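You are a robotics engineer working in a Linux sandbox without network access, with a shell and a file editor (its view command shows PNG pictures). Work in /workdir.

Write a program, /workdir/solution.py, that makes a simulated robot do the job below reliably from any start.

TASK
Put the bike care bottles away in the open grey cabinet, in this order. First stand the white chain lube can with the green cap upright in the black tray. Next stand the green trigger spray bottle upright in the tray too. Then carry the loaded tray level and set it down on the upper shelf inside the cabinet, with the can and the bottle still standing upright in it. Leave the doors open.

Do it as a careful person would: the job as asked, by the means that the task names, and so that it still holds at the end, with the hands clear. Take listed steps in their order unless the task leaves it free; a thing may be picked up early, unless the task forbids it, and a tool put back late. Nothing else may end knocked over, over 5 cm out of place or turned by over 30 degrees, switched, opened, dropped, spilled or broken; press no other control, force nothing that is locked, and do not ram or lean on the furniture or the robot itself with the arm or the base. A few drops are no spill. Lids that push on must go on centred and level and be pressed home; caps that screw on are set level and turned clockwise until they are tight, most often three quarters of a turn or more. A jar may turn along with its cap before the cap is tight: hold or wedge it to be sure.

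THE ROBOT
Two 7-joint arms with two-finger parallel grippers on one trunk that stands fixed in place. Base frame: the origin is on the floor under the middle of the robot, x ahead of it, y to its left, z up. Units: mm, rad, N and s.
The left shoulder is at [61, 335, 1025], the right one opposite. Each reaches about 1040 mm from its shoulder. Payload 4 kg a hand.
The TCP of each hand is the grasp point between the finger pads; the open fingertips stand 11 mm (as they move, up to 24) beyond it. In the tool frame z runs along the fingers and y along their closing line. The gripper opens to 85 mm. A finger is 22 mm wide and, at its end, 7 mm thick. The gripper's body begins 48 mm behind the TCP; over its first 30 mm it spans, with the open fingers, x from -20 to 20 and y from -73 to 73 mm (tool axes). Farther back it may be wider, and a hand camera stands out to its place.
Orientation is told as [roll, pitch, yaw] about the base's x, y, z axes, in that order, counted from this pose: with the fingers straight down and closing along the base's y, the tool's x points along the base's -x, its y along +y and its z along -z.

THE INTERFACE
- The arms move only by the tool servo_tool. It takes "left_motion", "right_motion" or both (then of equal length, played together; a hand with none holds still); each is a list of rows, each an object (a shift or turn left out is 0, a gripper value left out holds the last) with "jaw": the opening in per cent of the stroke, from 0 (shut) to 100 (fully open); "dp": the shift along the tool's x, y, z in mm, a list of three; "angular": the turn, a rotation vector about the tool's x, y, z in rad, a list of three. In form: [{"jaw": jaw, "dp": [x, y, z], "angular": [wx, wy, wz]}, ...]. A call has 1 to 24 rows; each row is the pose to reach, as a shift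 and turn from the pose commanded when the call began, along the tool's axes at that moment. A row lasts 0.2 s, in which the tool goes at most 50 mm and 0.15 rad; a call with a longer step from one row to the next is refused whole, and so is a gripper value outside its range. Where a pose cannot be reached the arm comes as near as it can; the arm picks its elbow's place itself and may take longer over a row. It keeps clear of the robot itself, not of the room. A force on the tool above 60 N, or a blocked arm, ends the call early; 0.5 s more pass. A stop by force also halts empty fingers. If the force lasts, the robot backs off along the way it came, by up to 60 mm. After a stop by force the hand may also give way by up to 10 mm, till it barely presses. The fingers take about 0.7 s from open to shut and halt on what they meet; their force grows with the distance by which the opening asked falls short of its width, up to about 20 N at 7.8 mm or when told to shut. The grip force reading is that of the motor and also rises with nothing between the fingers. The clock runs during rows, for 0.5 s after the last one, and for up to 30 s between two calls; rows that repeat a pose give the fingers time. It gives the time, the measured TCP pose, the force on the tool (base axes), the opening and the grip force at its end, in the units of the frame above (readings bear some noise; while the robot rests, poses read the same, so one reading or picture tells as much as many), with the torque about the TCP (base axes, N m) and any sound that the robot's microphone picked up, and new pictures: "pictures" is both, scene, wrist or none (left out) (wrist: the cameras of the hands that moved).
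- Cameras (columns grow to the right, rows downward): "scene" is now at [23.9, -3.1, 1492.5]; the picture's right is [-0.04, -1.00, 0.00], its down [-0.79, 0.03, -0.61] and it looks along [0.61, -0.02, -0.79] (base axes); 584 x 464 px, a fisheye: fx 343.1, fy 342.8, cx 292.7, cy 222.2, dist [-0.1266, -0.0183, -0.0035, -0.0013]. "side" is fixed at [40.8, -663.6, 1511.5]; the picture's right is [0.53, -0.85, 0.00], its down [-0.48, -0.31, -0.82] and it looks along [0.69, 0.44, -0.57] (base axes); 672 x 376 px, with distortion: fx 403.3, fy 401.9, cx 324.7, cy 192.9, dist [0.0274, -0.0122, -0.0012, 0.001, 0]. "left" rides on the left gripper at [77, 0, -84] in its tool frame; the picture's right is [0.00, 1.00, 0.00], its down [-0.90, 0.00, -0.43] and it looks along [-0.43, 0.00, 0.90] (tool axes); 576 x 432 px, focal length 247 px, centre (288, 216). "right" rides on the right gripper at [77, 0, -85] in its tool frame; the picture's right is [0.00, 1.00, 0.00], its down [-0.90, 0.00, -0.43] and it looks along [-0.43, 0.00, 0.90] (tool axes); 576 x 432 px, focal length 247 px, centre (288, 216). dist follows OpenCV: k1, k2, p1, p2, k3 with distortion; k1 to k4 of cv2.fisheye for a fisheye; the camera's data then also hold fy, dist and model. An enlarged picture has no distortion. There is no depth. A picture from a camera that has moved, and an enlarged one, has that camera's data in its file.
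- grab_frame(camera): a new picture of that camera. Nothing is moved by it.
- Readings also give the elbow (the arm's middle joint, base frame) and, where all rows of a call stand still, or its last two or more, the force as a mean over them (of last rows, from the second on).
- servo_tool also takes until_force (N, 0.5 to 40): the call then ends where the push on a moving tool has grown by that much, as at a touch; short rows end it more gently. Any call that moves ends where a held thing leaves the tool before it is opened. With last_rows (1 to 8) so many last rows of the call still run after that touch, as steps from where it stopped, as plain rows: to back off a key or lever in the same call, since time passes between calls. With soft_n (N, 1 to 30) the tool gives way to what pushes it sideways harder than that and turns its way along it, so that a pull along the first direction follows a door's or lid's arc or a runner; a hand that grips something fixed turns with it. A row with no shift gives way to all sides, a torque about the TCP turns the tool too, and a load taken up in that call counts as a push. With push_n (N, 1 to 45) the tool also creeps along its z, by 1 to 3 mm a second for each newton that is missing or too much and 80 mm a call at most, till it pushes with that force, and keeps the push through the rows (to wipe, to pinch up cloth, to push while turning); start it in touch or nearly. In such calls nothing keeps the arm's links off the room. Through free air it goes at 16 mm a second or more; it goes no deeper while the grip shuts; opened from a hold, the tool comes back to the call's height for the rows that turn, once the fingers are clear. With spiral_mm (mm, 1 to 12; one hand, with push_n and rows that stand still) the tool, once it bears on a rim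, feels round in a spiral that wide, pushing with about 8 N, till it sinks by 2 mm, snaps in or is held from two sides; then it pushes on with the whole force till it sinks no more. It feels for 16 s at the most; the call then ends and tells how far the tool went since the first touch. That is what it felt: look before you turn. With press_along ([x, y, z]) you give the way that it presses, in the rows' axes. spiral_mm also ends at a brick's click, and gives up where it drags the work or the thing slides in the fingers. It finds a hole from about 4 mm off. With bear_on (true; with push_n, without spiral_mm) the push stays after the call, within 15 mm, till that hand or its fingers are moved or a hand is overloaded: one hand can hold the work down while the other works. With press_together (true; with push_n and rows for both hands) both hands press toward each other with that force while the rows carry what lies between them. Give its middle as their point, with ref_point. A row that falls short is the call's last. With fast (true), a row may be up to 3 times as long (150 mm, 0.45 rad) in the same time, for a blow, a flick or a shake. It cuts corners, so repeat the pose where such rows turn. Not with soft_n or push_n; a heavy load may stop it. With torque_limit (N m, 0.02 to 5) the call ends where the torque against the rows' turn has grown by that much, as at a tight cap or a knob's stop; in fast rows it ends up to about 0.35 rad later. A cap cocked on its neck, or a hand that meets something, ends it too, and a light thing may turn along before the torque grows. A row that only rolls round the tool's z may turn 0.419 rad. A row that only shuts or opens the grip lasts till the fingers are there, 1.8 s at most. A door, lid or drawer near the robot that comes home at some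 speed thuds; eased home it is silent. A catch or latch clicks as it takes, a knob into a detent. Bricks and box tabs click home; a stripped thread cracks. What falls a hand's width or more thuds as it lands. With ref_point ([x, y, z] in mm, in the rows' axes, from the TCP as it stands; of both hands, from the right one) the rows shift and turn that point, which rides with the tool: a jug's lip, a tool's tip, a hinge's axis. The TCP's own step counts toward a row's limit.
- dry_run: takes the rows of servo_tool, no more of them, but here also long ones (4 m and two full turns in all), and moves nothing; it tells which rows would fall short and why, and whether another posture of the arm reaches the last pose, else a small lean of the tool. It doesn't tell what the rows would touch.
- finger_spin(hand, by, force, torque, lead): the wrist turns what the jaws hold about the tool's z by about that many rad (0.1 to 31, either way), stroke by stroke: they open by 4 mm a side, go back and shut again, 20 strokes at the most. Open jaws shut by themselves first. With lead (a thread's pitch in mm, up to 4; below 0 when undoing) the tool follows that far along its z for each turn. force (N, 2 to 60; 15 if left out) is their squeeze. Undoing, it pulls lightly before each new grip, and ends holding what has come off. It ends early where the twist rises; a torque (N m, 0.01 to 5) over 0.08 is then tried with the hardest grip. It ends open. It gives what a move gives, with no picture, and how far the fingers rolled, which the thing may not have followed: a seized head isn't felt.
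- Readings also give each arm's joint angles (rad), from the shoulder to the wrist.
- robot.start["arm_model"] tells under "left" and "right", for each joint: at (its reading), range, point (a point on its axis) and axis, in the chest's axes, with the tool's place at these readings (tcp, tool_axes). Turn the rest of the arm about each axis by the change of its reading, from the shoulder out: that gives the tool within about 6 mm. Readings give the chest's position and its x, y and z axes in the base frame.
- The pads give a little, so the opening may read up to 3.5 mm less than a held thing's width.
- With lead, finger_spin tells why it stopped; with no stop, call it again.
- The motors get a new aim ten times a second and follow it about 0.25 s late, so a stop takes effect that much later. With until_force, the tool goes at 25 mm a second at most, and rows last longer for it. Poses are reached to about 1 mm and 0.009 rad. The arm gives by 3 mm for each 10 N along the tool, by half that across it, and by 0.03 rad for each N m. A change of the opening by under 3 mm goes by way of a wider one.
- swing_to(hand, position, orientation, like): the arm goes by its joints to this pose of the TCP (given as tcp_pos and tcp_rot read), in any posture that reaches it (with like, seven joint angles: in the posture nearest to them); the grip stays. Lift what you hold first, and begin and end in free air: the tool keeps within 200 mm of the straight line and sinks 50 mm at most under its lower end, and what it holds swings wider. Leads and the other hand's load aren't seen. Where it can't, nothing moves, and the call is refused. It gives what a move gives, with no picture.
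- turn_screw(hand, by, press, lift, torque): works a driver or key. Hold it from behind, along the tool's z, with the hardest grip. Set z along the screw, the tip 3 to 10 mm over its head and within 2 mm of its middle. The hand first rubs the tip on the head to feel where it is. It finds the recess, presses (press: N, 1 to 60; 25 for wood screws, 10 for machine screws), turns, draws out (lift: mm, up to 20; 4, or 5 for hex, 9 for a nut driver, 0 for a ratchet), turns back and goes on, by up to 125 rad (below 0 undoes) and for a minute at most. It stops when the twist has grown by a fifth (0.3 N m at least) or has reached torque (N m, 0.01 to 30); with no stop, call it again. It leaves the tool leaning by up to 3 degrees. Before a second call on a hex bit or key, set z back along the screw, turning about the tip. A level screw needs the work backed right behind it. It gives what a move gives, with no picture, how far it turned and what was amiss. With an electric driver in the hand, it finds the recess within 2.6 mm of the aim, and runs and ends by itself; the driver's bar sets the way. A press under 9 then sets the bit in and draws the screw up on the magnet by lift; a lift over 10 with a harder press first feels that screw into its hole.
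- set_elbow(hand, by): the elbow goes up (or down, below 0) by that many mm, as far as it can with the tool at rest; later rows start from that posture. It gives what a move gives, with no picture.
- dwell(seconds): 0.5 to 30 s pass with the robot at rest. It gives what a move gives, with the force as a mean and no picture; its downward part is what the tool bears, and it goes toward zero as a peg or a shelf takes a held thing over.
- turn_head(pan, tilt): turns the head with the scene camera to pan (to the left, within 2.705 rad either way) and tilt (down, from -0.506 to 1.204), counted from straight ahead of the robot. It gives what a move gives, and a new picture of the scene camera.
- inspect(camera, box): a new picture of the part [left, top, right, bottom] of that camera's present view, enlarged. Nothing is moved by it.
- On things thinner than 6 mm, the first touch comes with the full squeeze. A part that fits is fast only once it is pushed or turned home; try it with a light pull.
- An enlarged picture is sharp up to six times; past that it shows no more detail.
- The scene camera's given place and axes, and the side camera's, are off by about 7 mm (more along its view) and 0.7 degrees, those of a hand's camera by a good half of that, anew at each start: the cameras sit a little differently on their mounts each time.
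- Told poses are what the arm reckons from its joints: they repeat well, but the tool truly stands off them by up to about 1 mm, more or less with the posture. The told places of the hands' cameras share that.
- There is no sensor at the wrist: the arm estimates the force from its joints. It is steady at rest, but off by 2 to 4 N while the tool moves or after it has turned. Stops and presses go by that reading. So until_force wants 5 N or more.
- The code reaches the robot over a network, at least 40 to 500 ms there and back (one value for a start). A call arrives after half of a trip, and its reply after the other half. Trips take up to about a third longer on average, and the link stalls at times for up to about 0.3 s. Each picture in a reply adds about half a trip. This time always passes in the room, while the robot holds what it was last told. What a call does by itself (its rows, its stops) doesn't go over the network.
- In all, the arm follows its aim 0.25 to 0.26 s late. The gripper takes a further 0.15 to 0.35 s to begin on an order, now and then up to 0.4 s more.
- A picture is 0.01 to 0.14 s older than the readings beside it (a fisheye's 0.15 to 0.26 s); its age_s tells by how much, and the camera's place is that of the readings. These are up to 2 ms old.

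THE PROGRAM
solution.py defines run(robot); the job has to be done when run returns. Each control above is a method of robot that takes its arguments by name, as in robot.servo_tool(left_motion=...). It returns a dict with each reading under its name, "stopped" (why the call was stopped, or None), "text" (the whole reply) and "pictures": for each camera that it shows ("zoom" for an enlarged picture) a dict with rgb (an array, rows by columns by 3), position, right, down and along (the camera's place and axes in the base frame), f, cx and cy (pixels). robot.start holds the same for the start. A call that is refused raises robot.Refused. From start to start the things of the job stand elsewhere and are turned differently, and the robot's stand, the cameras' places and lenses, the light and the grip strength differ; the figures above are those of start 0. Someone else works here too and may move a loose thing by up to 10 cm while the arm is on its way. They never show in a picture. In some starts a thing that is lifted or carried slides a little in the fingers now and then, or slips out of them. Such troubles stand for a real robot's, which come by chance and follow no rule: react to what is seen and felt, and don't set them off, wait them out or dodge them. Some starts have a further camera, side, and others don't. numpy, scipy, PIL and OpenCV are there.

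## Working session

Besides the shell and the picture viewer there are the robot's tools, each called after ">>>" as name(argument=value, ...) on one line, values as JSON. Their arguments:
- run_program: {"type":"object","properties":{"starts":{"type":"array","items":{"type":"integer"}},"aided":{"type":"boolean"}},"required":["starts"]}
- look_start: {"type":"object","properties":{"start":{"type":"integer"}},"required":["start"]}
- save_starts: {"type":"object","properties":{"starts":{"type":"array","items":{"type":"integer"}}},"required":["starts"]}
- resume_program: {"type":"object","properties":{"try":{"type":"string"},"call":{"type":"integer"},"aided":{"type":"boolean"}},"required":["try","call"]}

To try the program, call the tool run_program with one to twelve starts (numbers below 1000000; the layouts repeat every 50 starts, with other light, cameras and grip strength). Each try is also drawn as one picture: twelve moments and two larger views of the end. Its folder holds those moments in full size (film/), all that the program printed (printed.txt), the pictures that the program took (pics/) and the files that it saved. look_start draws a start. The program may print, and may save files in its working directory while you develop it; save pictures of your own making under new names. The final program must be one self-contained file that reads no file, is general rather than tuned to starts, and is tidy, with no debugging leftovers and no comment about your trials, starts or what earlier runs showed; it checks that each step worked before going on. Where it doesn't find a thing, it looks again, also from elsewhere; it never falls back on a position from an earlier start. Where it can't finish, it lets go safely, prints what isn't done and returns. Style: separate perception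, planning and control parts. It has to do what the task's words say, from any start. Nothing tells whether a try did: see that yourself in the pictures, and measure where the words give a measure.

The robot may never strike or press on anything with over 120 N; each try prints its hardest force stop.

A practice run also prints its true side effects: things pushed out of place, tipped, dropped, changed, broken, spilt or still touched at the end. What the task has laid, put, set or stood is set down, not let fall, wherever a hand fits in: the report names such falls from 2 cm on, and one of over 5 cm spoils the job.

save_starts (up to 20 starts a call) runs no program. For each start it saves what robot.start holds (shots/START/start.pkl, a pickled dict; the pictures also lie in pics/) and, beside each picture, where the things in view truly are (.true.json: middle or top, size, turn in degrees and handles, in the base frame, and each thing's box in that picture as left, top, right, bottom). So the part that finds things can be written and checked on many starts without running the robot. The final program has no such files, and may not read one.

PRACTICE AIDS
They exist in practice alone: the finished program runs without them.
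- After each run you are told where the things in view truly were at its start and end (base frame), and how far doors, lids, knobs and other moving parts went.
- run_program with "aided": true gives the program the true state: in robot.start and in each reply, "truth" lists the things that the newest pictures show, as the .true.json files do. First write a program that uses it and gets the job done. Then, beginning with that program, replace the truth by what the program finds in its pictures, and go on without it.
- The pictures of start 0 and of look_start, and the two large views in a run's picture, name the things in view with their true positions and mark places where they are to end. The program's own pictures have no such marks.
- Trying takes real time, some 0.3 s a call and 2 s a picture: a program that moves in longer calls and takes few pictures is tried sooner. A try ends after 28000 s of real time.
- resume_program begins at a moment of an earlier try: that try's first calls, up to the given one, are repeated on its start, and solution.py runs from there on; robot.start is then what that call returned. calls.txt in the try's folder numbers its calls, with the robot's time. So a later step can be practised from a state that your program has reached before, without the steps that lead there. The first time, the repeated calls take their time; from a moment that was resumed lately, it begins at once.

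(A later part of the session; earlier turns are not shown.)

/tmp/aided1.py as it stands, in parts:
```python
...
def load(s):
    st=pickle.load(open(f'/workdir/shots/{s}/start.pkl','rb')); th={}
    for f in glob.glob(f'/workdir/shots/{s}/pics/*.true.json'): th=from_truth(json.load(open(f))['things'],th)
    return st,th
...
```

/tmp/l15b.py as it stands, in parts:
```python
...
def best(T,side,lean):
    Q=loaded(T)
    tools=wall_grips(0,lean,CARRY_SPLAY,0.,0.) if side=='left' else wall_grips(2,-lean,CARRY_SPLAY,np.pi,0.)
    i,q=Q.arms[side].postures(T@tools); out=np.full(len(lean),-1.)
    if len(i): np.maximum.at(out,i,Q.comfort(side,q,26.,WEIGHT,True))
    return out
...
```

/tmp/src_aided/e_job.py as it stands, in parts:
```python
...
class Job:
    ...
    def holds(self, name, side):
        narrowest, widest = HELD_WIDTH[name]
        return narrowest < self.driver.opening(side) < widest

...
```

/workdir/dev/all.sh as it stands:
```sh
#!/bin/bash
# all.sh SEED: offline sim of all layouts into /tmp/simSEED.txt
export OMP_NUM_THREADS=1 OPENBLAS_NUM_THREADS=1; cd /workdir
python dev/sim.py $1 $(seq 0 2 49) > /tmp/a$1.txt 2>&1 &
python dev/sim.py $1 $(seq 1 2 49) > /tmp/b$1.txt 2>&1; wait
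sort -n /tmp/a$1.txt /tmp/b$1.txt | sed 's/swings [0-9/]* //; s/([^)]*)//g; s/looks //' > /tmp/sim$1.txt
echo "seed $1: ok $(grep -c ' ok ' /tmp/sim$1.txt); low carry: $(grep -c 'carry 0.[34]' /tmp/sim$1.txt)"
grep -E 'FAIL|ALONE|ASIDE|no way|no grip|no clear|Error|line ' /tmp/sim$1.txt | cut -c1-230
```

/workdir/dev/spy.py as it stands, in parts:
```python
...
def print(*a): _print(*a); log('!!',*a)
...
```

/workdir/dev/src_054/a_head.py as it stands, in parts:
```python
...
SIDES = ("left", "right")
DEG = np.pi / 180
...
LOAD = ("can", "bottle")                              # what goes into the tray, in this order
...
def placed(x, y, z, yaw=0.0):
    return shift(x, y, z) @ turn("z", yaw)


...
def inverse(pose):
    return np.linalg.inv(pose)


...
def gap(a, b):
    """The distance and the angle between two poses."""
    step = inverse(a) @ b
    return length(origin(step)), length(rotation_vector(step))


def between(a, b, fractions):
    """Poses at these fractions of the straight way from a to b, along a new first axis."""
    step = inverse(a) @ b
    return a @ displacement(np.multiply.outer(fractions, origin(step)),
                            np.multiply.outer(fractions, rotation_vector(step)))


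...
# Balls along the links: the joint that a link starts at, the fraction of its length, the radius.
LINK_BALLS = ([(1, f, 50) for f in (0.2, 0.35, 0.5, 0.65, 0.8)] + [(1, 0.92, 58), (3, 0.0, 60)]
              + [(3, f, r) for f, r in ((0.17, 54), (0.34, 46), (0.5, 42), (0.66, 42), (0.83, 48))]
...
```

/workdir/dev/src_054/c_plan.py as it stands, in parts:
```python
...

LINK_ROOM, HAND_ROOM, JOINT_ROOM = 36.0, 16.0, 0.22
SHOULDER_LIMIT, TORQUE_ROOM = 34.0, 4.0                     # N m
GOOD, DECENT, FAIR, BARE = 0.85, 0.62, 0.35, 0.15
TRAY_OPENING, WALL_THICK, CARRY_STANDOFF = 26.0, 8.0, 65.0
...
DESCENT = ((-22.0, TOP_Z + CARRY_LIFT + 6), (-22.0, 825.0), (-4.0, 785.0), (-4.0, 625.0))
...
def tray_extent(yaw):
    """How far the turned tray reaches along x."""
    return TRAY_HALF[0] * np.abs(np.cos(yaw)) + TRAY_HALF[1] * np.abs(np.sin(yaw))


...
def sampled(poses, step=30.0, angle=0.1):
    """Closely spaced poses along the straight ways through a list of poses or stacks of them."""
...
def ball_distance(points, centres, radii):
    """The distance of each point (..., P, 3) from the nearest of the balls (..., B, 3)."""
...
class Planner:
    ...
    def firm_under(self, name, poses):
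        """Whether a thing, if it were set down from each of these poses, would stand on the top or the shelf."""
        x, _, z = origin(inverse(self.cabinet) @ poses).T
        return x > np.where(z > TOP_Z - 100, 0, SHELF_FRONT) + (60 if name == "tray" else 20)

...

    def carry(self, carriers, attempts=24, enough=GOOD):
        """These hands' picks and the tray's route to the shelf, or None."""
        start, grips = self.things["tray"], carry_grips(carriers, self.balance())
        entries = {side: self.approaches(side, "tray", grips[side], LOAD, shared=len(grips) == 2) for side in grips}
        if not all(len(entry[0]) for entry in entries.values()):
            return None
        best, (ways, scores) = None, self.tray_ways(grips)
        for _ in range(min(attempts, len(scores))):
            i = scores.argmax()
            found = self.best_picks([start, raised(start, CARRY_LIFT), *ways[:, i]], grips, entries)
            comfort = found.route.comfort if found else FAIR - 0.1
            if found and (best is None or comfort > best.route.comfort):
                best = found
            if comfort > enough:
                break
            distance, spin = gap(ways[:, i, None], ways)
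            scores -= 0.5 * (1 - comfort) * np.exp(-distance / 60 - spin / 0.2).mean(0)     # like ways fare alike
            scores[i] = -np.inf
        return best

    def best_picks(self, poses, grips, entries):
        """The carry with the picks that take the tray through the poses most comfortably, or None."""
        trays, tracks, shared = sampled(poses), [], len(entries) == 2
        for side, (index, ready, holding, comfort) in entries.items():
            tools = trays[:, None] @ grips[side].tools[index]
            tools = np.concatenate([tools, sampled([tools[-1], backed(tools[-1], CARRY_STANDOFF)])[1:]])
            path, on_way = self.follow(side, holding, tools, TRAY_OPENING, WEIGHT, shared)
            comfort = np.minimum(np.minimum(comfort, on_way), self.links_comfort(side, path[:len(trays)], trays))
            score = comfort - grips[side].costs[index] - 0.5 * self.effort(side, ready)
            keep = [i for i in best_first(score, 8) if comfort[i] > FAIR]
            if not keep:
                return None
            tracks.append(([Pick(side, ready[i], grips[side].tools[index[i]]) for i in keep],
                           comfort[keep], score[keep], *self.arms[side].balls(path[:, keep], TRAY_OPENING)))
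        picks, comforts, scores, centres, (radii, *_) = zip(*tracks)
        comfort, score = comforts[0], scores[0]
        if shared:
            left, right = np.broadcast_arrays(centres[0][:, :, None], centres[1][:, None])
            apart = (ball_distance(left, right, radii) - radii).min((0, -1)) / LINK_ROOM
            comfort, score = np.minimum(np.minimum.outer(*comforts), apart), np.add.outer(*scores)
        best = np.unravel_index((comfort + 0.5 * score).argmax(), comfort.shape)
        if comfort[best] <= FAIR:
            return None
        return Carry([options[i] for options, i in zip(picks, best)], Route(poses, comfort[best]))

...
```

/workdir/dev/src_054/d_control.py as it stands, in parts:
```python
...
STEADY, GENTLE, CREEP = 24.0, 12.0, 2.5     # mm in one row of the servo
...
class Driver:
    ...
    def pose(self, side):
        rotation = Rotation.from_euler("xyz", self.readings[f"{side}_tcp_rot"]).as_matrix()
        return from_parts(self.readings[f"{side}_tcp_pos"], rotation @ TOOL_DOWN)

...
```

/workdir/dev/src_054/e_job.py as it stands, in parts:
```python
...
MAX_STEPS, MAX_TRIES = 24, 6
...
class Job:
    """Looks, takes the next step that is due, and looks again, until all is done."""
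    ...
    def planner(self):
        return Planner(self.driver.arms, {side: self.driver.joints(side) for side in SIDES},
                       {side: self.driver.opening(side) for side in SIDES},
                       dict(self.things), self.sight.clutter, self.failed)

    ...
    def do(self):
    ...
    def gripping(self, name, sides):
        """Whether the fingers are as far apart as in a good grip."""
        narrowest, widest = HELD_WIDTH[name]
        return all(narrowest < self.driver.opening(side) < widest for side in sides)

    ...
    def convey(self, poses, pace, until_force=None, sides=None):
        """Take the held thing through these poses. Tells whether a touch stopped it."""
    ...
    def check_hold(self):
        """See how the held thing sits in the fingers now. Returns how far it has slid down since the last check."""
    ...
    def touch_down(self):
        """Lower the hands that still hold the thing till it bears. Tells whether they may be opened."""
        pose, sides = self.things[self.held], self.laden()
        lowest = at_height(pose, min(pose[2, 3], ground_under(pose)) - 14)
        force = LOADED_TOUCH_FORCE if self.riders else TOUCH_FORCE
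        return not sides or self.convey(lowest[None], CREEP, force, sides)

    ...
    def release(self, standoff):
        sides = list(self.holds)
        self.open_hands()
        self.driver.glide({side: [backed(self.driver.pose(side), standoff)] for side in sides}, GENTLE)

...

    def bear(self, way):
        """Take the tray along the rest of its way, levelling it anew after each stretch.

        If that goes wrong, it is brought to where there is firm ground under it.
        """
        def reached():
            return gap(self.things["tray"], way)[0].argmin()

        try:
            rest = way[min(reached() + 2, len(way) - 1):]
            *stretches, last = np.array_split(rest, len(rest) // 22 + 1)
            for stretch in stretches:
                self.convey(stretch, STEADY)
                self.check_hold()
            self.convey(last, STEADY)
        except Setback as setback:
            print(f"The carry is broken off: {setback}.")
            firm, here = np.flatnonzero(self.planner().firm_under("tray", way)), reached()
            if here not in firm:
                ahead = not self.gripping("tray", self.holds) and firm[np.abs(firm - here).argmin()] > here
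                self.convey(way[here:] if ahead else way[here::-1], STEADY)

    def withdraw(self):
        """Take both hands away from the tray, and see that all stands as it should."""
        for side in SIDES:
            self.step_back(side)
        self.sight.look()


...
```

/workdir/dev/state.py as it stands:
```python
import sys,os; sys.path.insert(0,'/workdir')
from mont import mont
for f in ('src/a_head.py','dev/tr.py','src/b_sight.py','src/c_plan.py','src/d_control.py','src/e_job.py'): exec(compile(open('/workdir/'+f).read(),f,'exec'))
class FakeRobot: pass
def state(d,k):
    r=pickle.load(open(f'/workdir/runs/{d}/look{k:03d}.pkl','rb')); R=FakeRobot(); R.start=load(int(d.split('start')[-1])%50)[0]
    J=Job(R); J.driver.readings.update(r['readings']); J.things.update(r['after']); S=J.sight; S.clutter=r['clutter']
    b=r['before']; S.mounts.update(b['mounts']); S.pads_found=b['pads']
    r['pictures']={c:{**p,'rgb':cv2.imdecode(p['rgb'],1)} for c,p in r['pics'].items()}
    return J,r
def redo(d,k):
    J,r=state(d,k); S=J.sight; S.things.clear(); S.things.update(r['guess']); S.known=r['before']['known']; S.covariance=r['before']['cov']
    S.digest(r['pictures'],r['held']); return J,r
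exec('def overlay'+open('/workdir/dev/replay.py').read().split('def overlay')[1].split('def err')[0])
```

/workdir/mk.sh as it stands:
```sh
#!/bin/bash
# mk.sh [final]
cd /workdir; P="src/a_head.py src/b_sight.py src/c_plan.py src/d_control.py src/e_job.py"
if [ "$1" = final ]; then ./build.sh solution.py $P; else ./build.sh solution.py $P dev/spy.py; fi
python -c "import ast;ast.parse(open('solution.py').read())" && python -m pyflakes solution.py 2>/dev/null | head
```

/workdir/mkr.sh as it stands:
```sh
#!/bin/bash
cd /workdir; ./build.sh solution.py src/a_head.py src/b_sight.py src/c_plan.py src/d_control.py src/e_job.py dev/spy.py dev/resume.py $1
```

```bash
cd /workdir && python - <<'EOF'
import re
def sub(f,a,b):
    s=open(f).read(); assert s.count(a)==1,(f,a,s.count(a)); open(f,'w').write(s.replace(a,b))
sub('src/a_head.py','[(1, 0.92, 58), (3, 0.0, 60)]','[(1, 0.92, 58), (3, 0.0, 66)]')
sub('src/c_plan.py','LINK_ROOM, HAND_ROOM, JOINT_ROOM = 36.0, 16.0, 0.22\n','LINK_ROOM, HAND_ROOM, JOINT_ROOM = 36.0, 16.0, 0.22\nARM_BERTH = 18.0                # extra room between two moving arms, as each places its elbow itself\n')
sub('src/c_plan.py','apart = (ball_distance(left, right, radii) - radii).min((0, -1)) / LINK_ROOM','apart = (ball_distance(left, right, radii) - radii - ARM_BERTH).min((0, -1)) / LINK_ROOM')
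s=open('src/e_job.py').read()
a=s.index('    def bear(self, way):'); b=s.index('    def withdraw(self):')
s=s[:a]+'''    def reached(self, way):
        """The index of the pose on a way that the tray is nearest to."""
        return gap(self.things["tray"], way)[0].argmin()

    def bear(self, way):
        """Take the tray along the rest of its way, levelling it anew after each stretch."""
        try:
            rest = way[min(self.reached(way) + 2, len(way) - 1):]
            *stretches, last = np.array_split(rest, len(rest) // 22 + 1)
            for stretch in stretches:
                self.convey(stretch, STEADY)
                self.check_hold()
            self.convey(last, STEADY)
        except Setback as setback:
            print(f"The carry is broken off: {setback}.")
            self.regain_ground(way)

    def regain_ground(self, way):
        """Bring the tray over firm ground: back to the top, or on to the shelf if the grip fails and that is nearer."""
        firm = np.flatnonzero(self.planner().firm_under("tray", way))
        for _ in range(MAX_TRIES):
            here = self.reached(way)
            if here in firm:
                return
            ahead = not self.gripping("tray", self.holds) and firm[np.abs(firm - here).argmin()] > here
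            with contextlib.suppress(Setback):
                self.convey(way[here + 1:] if ahead else way[here - 1::-1], STEADY)

'''+s[b:]
open('src/e_job.py','w').write(s)
EOF
cat > dev/r8.py <<'EOF'
def run(robot):
    st,th=load(13)
    for k in ('arm_model','chest position','chest axes'): robot.start[k]=st[k]
    J=Job(robot); D=J.driver; C=th['cabinet']
    a=pickle.load(open('/workdir/runs/056_start213/state.pkl','rb')); T=placed(640,-21,914,0)
    now=dict(D.readings); D.readings.update(a); J.holds={s:inverse(T)@D.pose(s) for s in SIDES}; D.readings.update(now)
    N=between(D.pose('left')@inverse(J.holds['left']),D.pose('right')@inverse(J.holds['right']),.5)
    J.holds={s:inverse(N)@D.pose(s) for s in SIDES}
    J.things.update(cabinet=C,tray=N,can=N@placed(50,0,4),bottle=N@placed(-34,0,4,np.pi)); J.held='tray'; J.riders=list(LOAD); J.ajar=dict.fromkeys(SIDES,26.)
    yaw=45*DEG
    way=sampled([T]+[C@placed(x-tray_extent(yaw),40,z,yaw) for x,z in DESCENT]+[C@placed(-40,110,518,0),C@placed(111,110,500,0),C@placed(141,110,497,0)],15.)
    sv=D.servo
    def servo(aims,u):
        r=sv(aims,u); print(D.readings['t'],D.readings['left_tcp_pos'],D.readings['left_elbow'],D.readings['right_elbow'],r,[l for l in D.readings['text'].split('\n') if 'leant' in l]); return r
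    D.servo=servo
    print(J.reached(way),len(way)); J.regain_ground(way); print(J.reached(way))
    if J.planner().firm_under('tray',J.things['tray']) and J.touch_down(): J.release(CARRY_STANDOFF)
EOF
./mkr.sh dev/r8.py
```

```text
(no output)
```

>>> resume_program(try="054_start213", call=233)

```text
start 213: the program ran to its end; ended at 313 s after 8 calls; force stops 0; side effects: none; picture: runs/059_start213/film.png
truly, at the start (base frame, mm): chain lube can middle [847.0, 205.0, 981.0], turned -64.0 degrees; gear tray top [700.0, -215.0, 903.0], turned 180.0 degrees; bike cleaner bottle middle [861.0, -205.0, 1012.0], turned 17.0 degrees; gear tray middle [700.0, -215.0, 917.0], turned 180.0 degrees; top garage cabinet shelf top [777.0, -120.0, 482.0], turned -90.0 degrees; grease remover jug middle [790.0, 550.0, 1094.0], turned -90.0 degrees; lid middle [790.0, 550.0, 1220.0], turned -90.0 degrees; top tool cabinet drawer middle [662.0, 750.0, 872.0], slid to 0.0 (shut 0.0, open 375.0); second tool cabinet drawer middle [662.0, 750.0, 779.0], slid to 0.0 (shut 0.0, open 375.0); microfibre cloth middle [760.0, 879.0, 963.0], its own corners [[929.0, 1044.0, 963.0], [605.0, 1046.0, 964.0], [597.0, 723.0, 963.0], [920.0, 721.0, 965.0]], 100% lying open; bike cleaner bottle trigger middle [832.0, -214.0, 1080.0], turned to -0.0 degrees (shut 0.0, open 20.0)
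truly, at the end (base frame, mm): chain lube can middle [683.0, -21.0, 985.0], turned -60.0 degrees; gear tray top [632.0, -23.0, 903.0], turned 90.0 degrees; bike cleaner bottle middle [594.0, -22.0, 1016.0], turned -2.0 degrees; gear tray middle [632.0, -23.0, 917.0], turned 90.0 degrees; top garage cabinet shelf top [777.0, -120.0, 482.0], turned -90.0 degrees; bike cleaner bottle trigger middle [563.0, -21.0, 1084.0], turned to -0.0 degrees (shut 0.0, open 20.0); lid middle [683.0, -21.0, 1057.0], turned -60.0 degrees
truly, parts that move: top tool cabinet drawer slides from 0 (shut) to 375 (open) mm: 0 at the start, 0 to 0 on the way, 0 at the end; second tool cabinet drawer slides from 0 (shut) to 375 (open) mm: 0 at the start, 0 to 0 on the way, 0 at the end; bike cleaner bottle trigger turns from 0 (shut) to 20 (open) degrees: -0 at the start, -0 to -0 on the way, -0 at the end; left garage cabinet door turns from 0 (shut) to 105 (open) degrees: 105 at the start, 105 to 105 on the way, 105 at the end; right garage cabinet door turns from 0 (shut) to 105 (open) degrees: 105 at the start, 105 to 105 on the way, 105 at the end
50 65
294.7 [493.9, 74.3, 564.1] [373.2, 60.1, 1103.0] [382.2, -72.0, 1109.0] stopped in row 1 (left hand): the arm was blocked (forearm on the other arm); the commanded pose is now the measured one ['the left forearm leant on something, up to 72 N']
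295.5 [497.9, 74.5, 564.5] [372.9, 61.0, 1103.9] [381.1, -70.9, 1109.0] stopped in row 1 (left hand): the arm was blocked (forearm on the other arm); the commanded pose is now the measured one ['the left forearm leant on something, up to 65 N']
297.2 [481.1, 69.4, 558.6] [385.0, 71.1, 1090.2] [374.9, -61.0, 1097.1] stopped in row 5 (left hand): the arm was blocked (forearm on the other arm); the commanded pose is now the measured one ['the left forearm leant on something, up to 66 N']
301.8 [313.2, -29.7, 862.2] [250.1, 74.1, 1299.2] [234.0, -260.1, 1400.9] None ['the left forearm leant on something, up to 58 N']
306.4 [624.1, 61.1, 946.8] [315.9, 333.0, 1358.9] [188.0, -136.1, 1376.0] None []
0
308.9 [623.0, 59.8, 932.6] [323.9, 328.0, 1352.9] [193.1, -133.0, 1372.1] stopped in row 10 (right hand): the force on the tool changed by as much as was asked; the commanded pose now lies on the row's line, as far along as the tool got []
312.8 [583.3, 69.4, 982.2] [271.0, 346.0, 1389.0] [139.1, -158.0, 1400.7] None []
```

```bash
cd /workdir
./mk.sh final; cp /tmp/sim10.txt /tmp/sim10_old.txt 2>/dev/null; bash dev/all.sh 10
```

```text
Still running in the background as job /tmp/bash_jobs.1000/ddd7eb5102bd (pid 14728).
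```

```bash
cd /workdir; J=/tmp/bash_jobs.1000/ddd7eb5102bd; cat $J/rc $J/stdout $J/stderr 2>&1; pgrep -af dev/sim.py; wc -l /tmp/a10.txt /tmp/b10.txt; md5sum solution.py; diff -r src dev/src_054 | head -80
```

```text
0
seed 10: ok 50; low carry: 1
13 ok    23s 58 tray r 1.00 | can l 1.00 | bottle - | ASIDE bottle | bottle r 0.89 | carry 0.86    moved bottle
15 ok    30s 47 tray r 1.00 | can l 1.00 | bottle r 0.80 | carry 0.84 ALONE{'right': 1}   moved tray
  25 /tmp/a10.txt
  25 /tmp/b10.txt
  50 total
29aa8f62b61911afb18bb10c8172ab2c  solution.py
diff -r src/a_head.py dev/src_054/a_head.py
354c354
< LINK_BALLS = ([(1, f, 50) for f in (0.2, 0.35, 0.5, 0.65, 0.8)] + [(1, 0.92, 58), (3, 0.0, 66)]
---
> LINK_BALLS = ([(1, f, 50) for f in (0.2, 0.35, 0.5, 0.65, 0.8)] + [(1, 0.92, 58), (3, 0.0, 60)]
diff -r src/c_plan.py dev/src_054/c_plan.py
8d7
< ARM_BERTH = 18.0                # extra room between two moving arms, as each places its elbow itself
514c513
<             apart = (ball_distance(left, right, radii) - radii - ARM_BERTH).min((0, -1)) / LINK_ROOM
---
>             apart = (ball_distance(left, right, radii) - radii).min((0, -1)) / LINK_ROOM
diff -r src/e_job.py dev/src_054/e_job.py
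345,348d344
<     def reached(self, way):
<         """The index of the pose on a way that the tray is nearest to."""
<         return gap(self.things["tray"], way)[0].argmin()
< 
350c346,352
<         """Take the tray along the rest of its way, levelling it anew after each stretch."""
---
>         """Take the tray along the rest of its way, levelling it anew after each stretch.
> 
>         If that goes wrong, it is brought to where there is firm ground under it.
>         """
>         def reached():
>             return gap(self.things["tray"], way)[0].argmin()
> 
352c354
<             rest = way[min(self.reached(way) + 2, len(way) - 1):]
---
>             rest = way[min(reached() + 2, len(way) - 1):]
360,371c362,365
<             self.regain_ground(way)
< 
<     def regain_ground(self, way):
<         """Bring the tray over firm ground: back to the top, or on to the shelf if the grip fails and that is nearer."""
<         firm = np.flatnonzero(self.planner().firm_under("tray", way))
<         for _ in range(MAX_TRIES):
<             here = self.reached(way)
<             if here in firm:
<                 return
<             ahead = not self.gripping("tray", self.holds) and firm[np.abs(firm - here).argmin()] > here
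<             with contextlib.suppress(Setback):
<                 self.convey(way[here + 1:] if ahead else way[here - 1::-1], STEADY)
---
>             firm, here = np.flatnonzero(self.planner().firm_under("tray", way)), reached()
>             if here not in firm:
>                 ahead = not self.gripping("tray", self.holds) and firm[np.abs(firm - here).argmin()] > here
>                 self.convey(way[here:] if ahead else way[here::-1], STEADY)
```

```bash
cd /workdir && for f in /tmp/sim10_old.txt /tmp/sim10.txt; do echo $f; awk '{s=$1; for(i=1;i<=NF;i++) if($i=="carry") c=$(i+1); print c":"s}' $f | sort -n | tr '\n' ' '; echo; done; awk '{print $3}' /tmp/sim10.txt | sort -n | tail -3
```

```text
/tmp/sim10_old.txt
0.53:37 0.54:16 0.59:2 0.59:23 0.61:48 0.62:10 0.63:34 0.64:35 0.69:41 0.70:32 0.72:4 0.73:46 0.74:3 0.74:8 0.75:25 0.75:6 0.76:17 0.77:44 0.77:7 0.78:0 0.78:14 0.78:15 0.78:28 0.79:1 0.80:36 0.81:31 0.81:47 0.82:9 0.83:42 0.84:19 0.84:33 0.84:38 0.84:40 0.85:24 0.86:13 0.86:20 0.86:30 0.86:43 0.86:5 0.87:11 0.87:12 0.87:21 0.87:27 0.87:39 0.87:45 0.87:49 0.89:22 0.89:26 1.00:18 1.00:29 
/tmp/sim10.txt
0.41:4 0.53:37 0.58:23 0.59:2 0.61:16 0.61:48 0.62:32 0.63:34 0.64:24 0.64:28 0.64:35 0.66:10 0.66:9 0.67:21 0.67:41 0.68:39 0.73:46 0.74:3 0.74:8 0.77:12 0.77:25 0.77:44 0.77:7 0.78:0 0.79:1 0.79:30 0.80:36 0.81:22 0.81:31 0.81:47 0.82:42 0.84:15 0.84:19 0.84:33 0.84:43 0.85:49 0.85:5 0.86:13 0.86:20 0.86:27 0.86:40 0.87:11 0.87:14 0.87:38 0.87:45 0.87:6 0.88:17 0.89:26 0.92:18 0.92:29 
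79s
115s
154s
```

```bash
cd /workdir && export OMP_NUM_THREADS=1 OPENBLAS_NUM_THREADS=1 && python - <<'EOF'
def sub(f,a,b):
    s=open(f).read(); assert s.count(a)==1,(f,a,s.count(a)); open(f,'w').write(s.replace(a,b))
f='src/c_plan.py'
sub(f,'''    def carry(self, carriers, attempts=24, enough=GOOD):
        """These hands' picks and the tray's route to the shelf, or None."""''','''    def carry(self, carriers, attempts=64, enough=GOOD):
        """These hands' picks and the tray's route to the shelf, or None. After a while, a decent route will do."""''')
sub(f,'''        for _ in range(min(attempts, len(scores))):
            i = scores.argmax()''','''        for attempt in range(min(attempts, len(scores))):
            i = scores.argmax()''')
sub(f,'''            if comfort > enough:
                break
            distance, spin = gap(ways''','''            if best and best.route.comfort > (enough if attempt < 24 else DECENT):
                break
            distance, spin = gap(ways''')
EOF
(python dev/sim.py 10 4 23 16 > /tmp/p1.txt 2>&1 & python dev/sim.py 10 37 2 48 > /tmp/p2.txt 2>&1; wait); cat /tmp/p1.txt /tmp/p2.txt | cut -c1-200; grep -E '^ ?(4|37|23|2|16|48) ' /tmp/sim10.txt | cut -c1-160; awk '$3+0>70' /tmp/sim10.txt | cut -c1-200
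```

```text
 4 ok    13s looks 40 swings 25/21 can l 1.00 | bottle r 0.89 | carry 0.43  (156.3 20.0 482.0 -20.0)  moved tray+can+bottle
23 ok   165s looks 55 swings 43/34 tray r 1.00 | tray r 1.00 | can l 1.00 | bottle r 0.89 | carry 0.59  (146.4 20.0 482.0 10.0)  moved tray
16 ok    75s looks 47 swings 40/26 tray l 1.00 | can l 1.00 | bottle r 0.89 | carry 0.61  (133.0 -10.0 482.0 0.0)  moved tray+can
37 ok   121s looks 62 swings 45/36 tray r 1.00 | can l 1.00 | tray r 1.00 | can r 1.00 | bottle r 0.89 | carry 0.64  (133.0 -40.0 482.0 0.0)  moved tray the tray is no longer where it was.
 2 ok    17s looks 56 swings 46/34 tray l 1.00 | can l 1.00 | can r 1.00 | bottle l 0.89 | carry 0.59  (146.4 65.0 482.0 -10.0)  moved tray
48 ok    80s looks 47 swings 36/28 tray r 1.00 | can l 1.00 | bottle r 0.89 | carry 0.61  (133.0 5.0 482.0 0.0) 
 2 ok    14s 56 tray l 1.00 | can l 1.00 | can r 1.00 | bottle l 0.89 | carry 0.59    moved tray
 4 ok     7s 40 can l 1.00 | bottle r 0.89 | carry 0.41    moved tray+can+bottle
16 ok    79s 47 tray l 1.00 | can l 1.00 | bottle r 0.89 | carry 0.61    moved tray+can
23 ok   154s 56 tray r 1.00 | tray r 1.00 | can l 1.00 | bottle r 0.89 | carry 0.58    moved tray
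37 ok   115s 62 tray r 1.00 | can l 1.00 | tray r 1.00 | can r 1.00 | bottle r 0.89 | carry 0.53    moved tray the tray is no longer where it was.
48 ok    79s 47 tray r 1.00 | can l 1.00 | bottle r 0.89 | carry 0.61   
10 ok    79s 52 tray r 1.00 | can l 1.00 | bottle r 0.89 | bottle r 0.89 | carry 0.66    moved tray+can the can is no longer where it was.
16 ok    79s 47 tray l 1.00 | can l 1.00 | bottle r 0.89 | carry 0.61    moved tray+can
23 ok   154s 56 tray r 1.00 | tray r 1.00 | can l 1.00 | bottle r 0.89 | carry 0.58    moved tray
37 ok   115s 62 tray r 1.00 | can l 1.00 | tray r 1.00 | can r 1.00 | bottle r 0.89 | carry 0.53    moved tray the tray is no longer where it was.
48 ok    79s 47 tray r 1.00 | can l 1.00 | bottle r 0.89 | carry 0.61   
```

```bash
cd /workdir && ./mk.sh final && md5sum solution.py && awk 'length>120' solution.py | wc -l && cp solution.py dev/solution_060.py && rm -rf dev/src_060 && cp -r src dev/src_060
```

```text
14657ac1a5e94e957dfbb59adb52d118  solution.py
0
```

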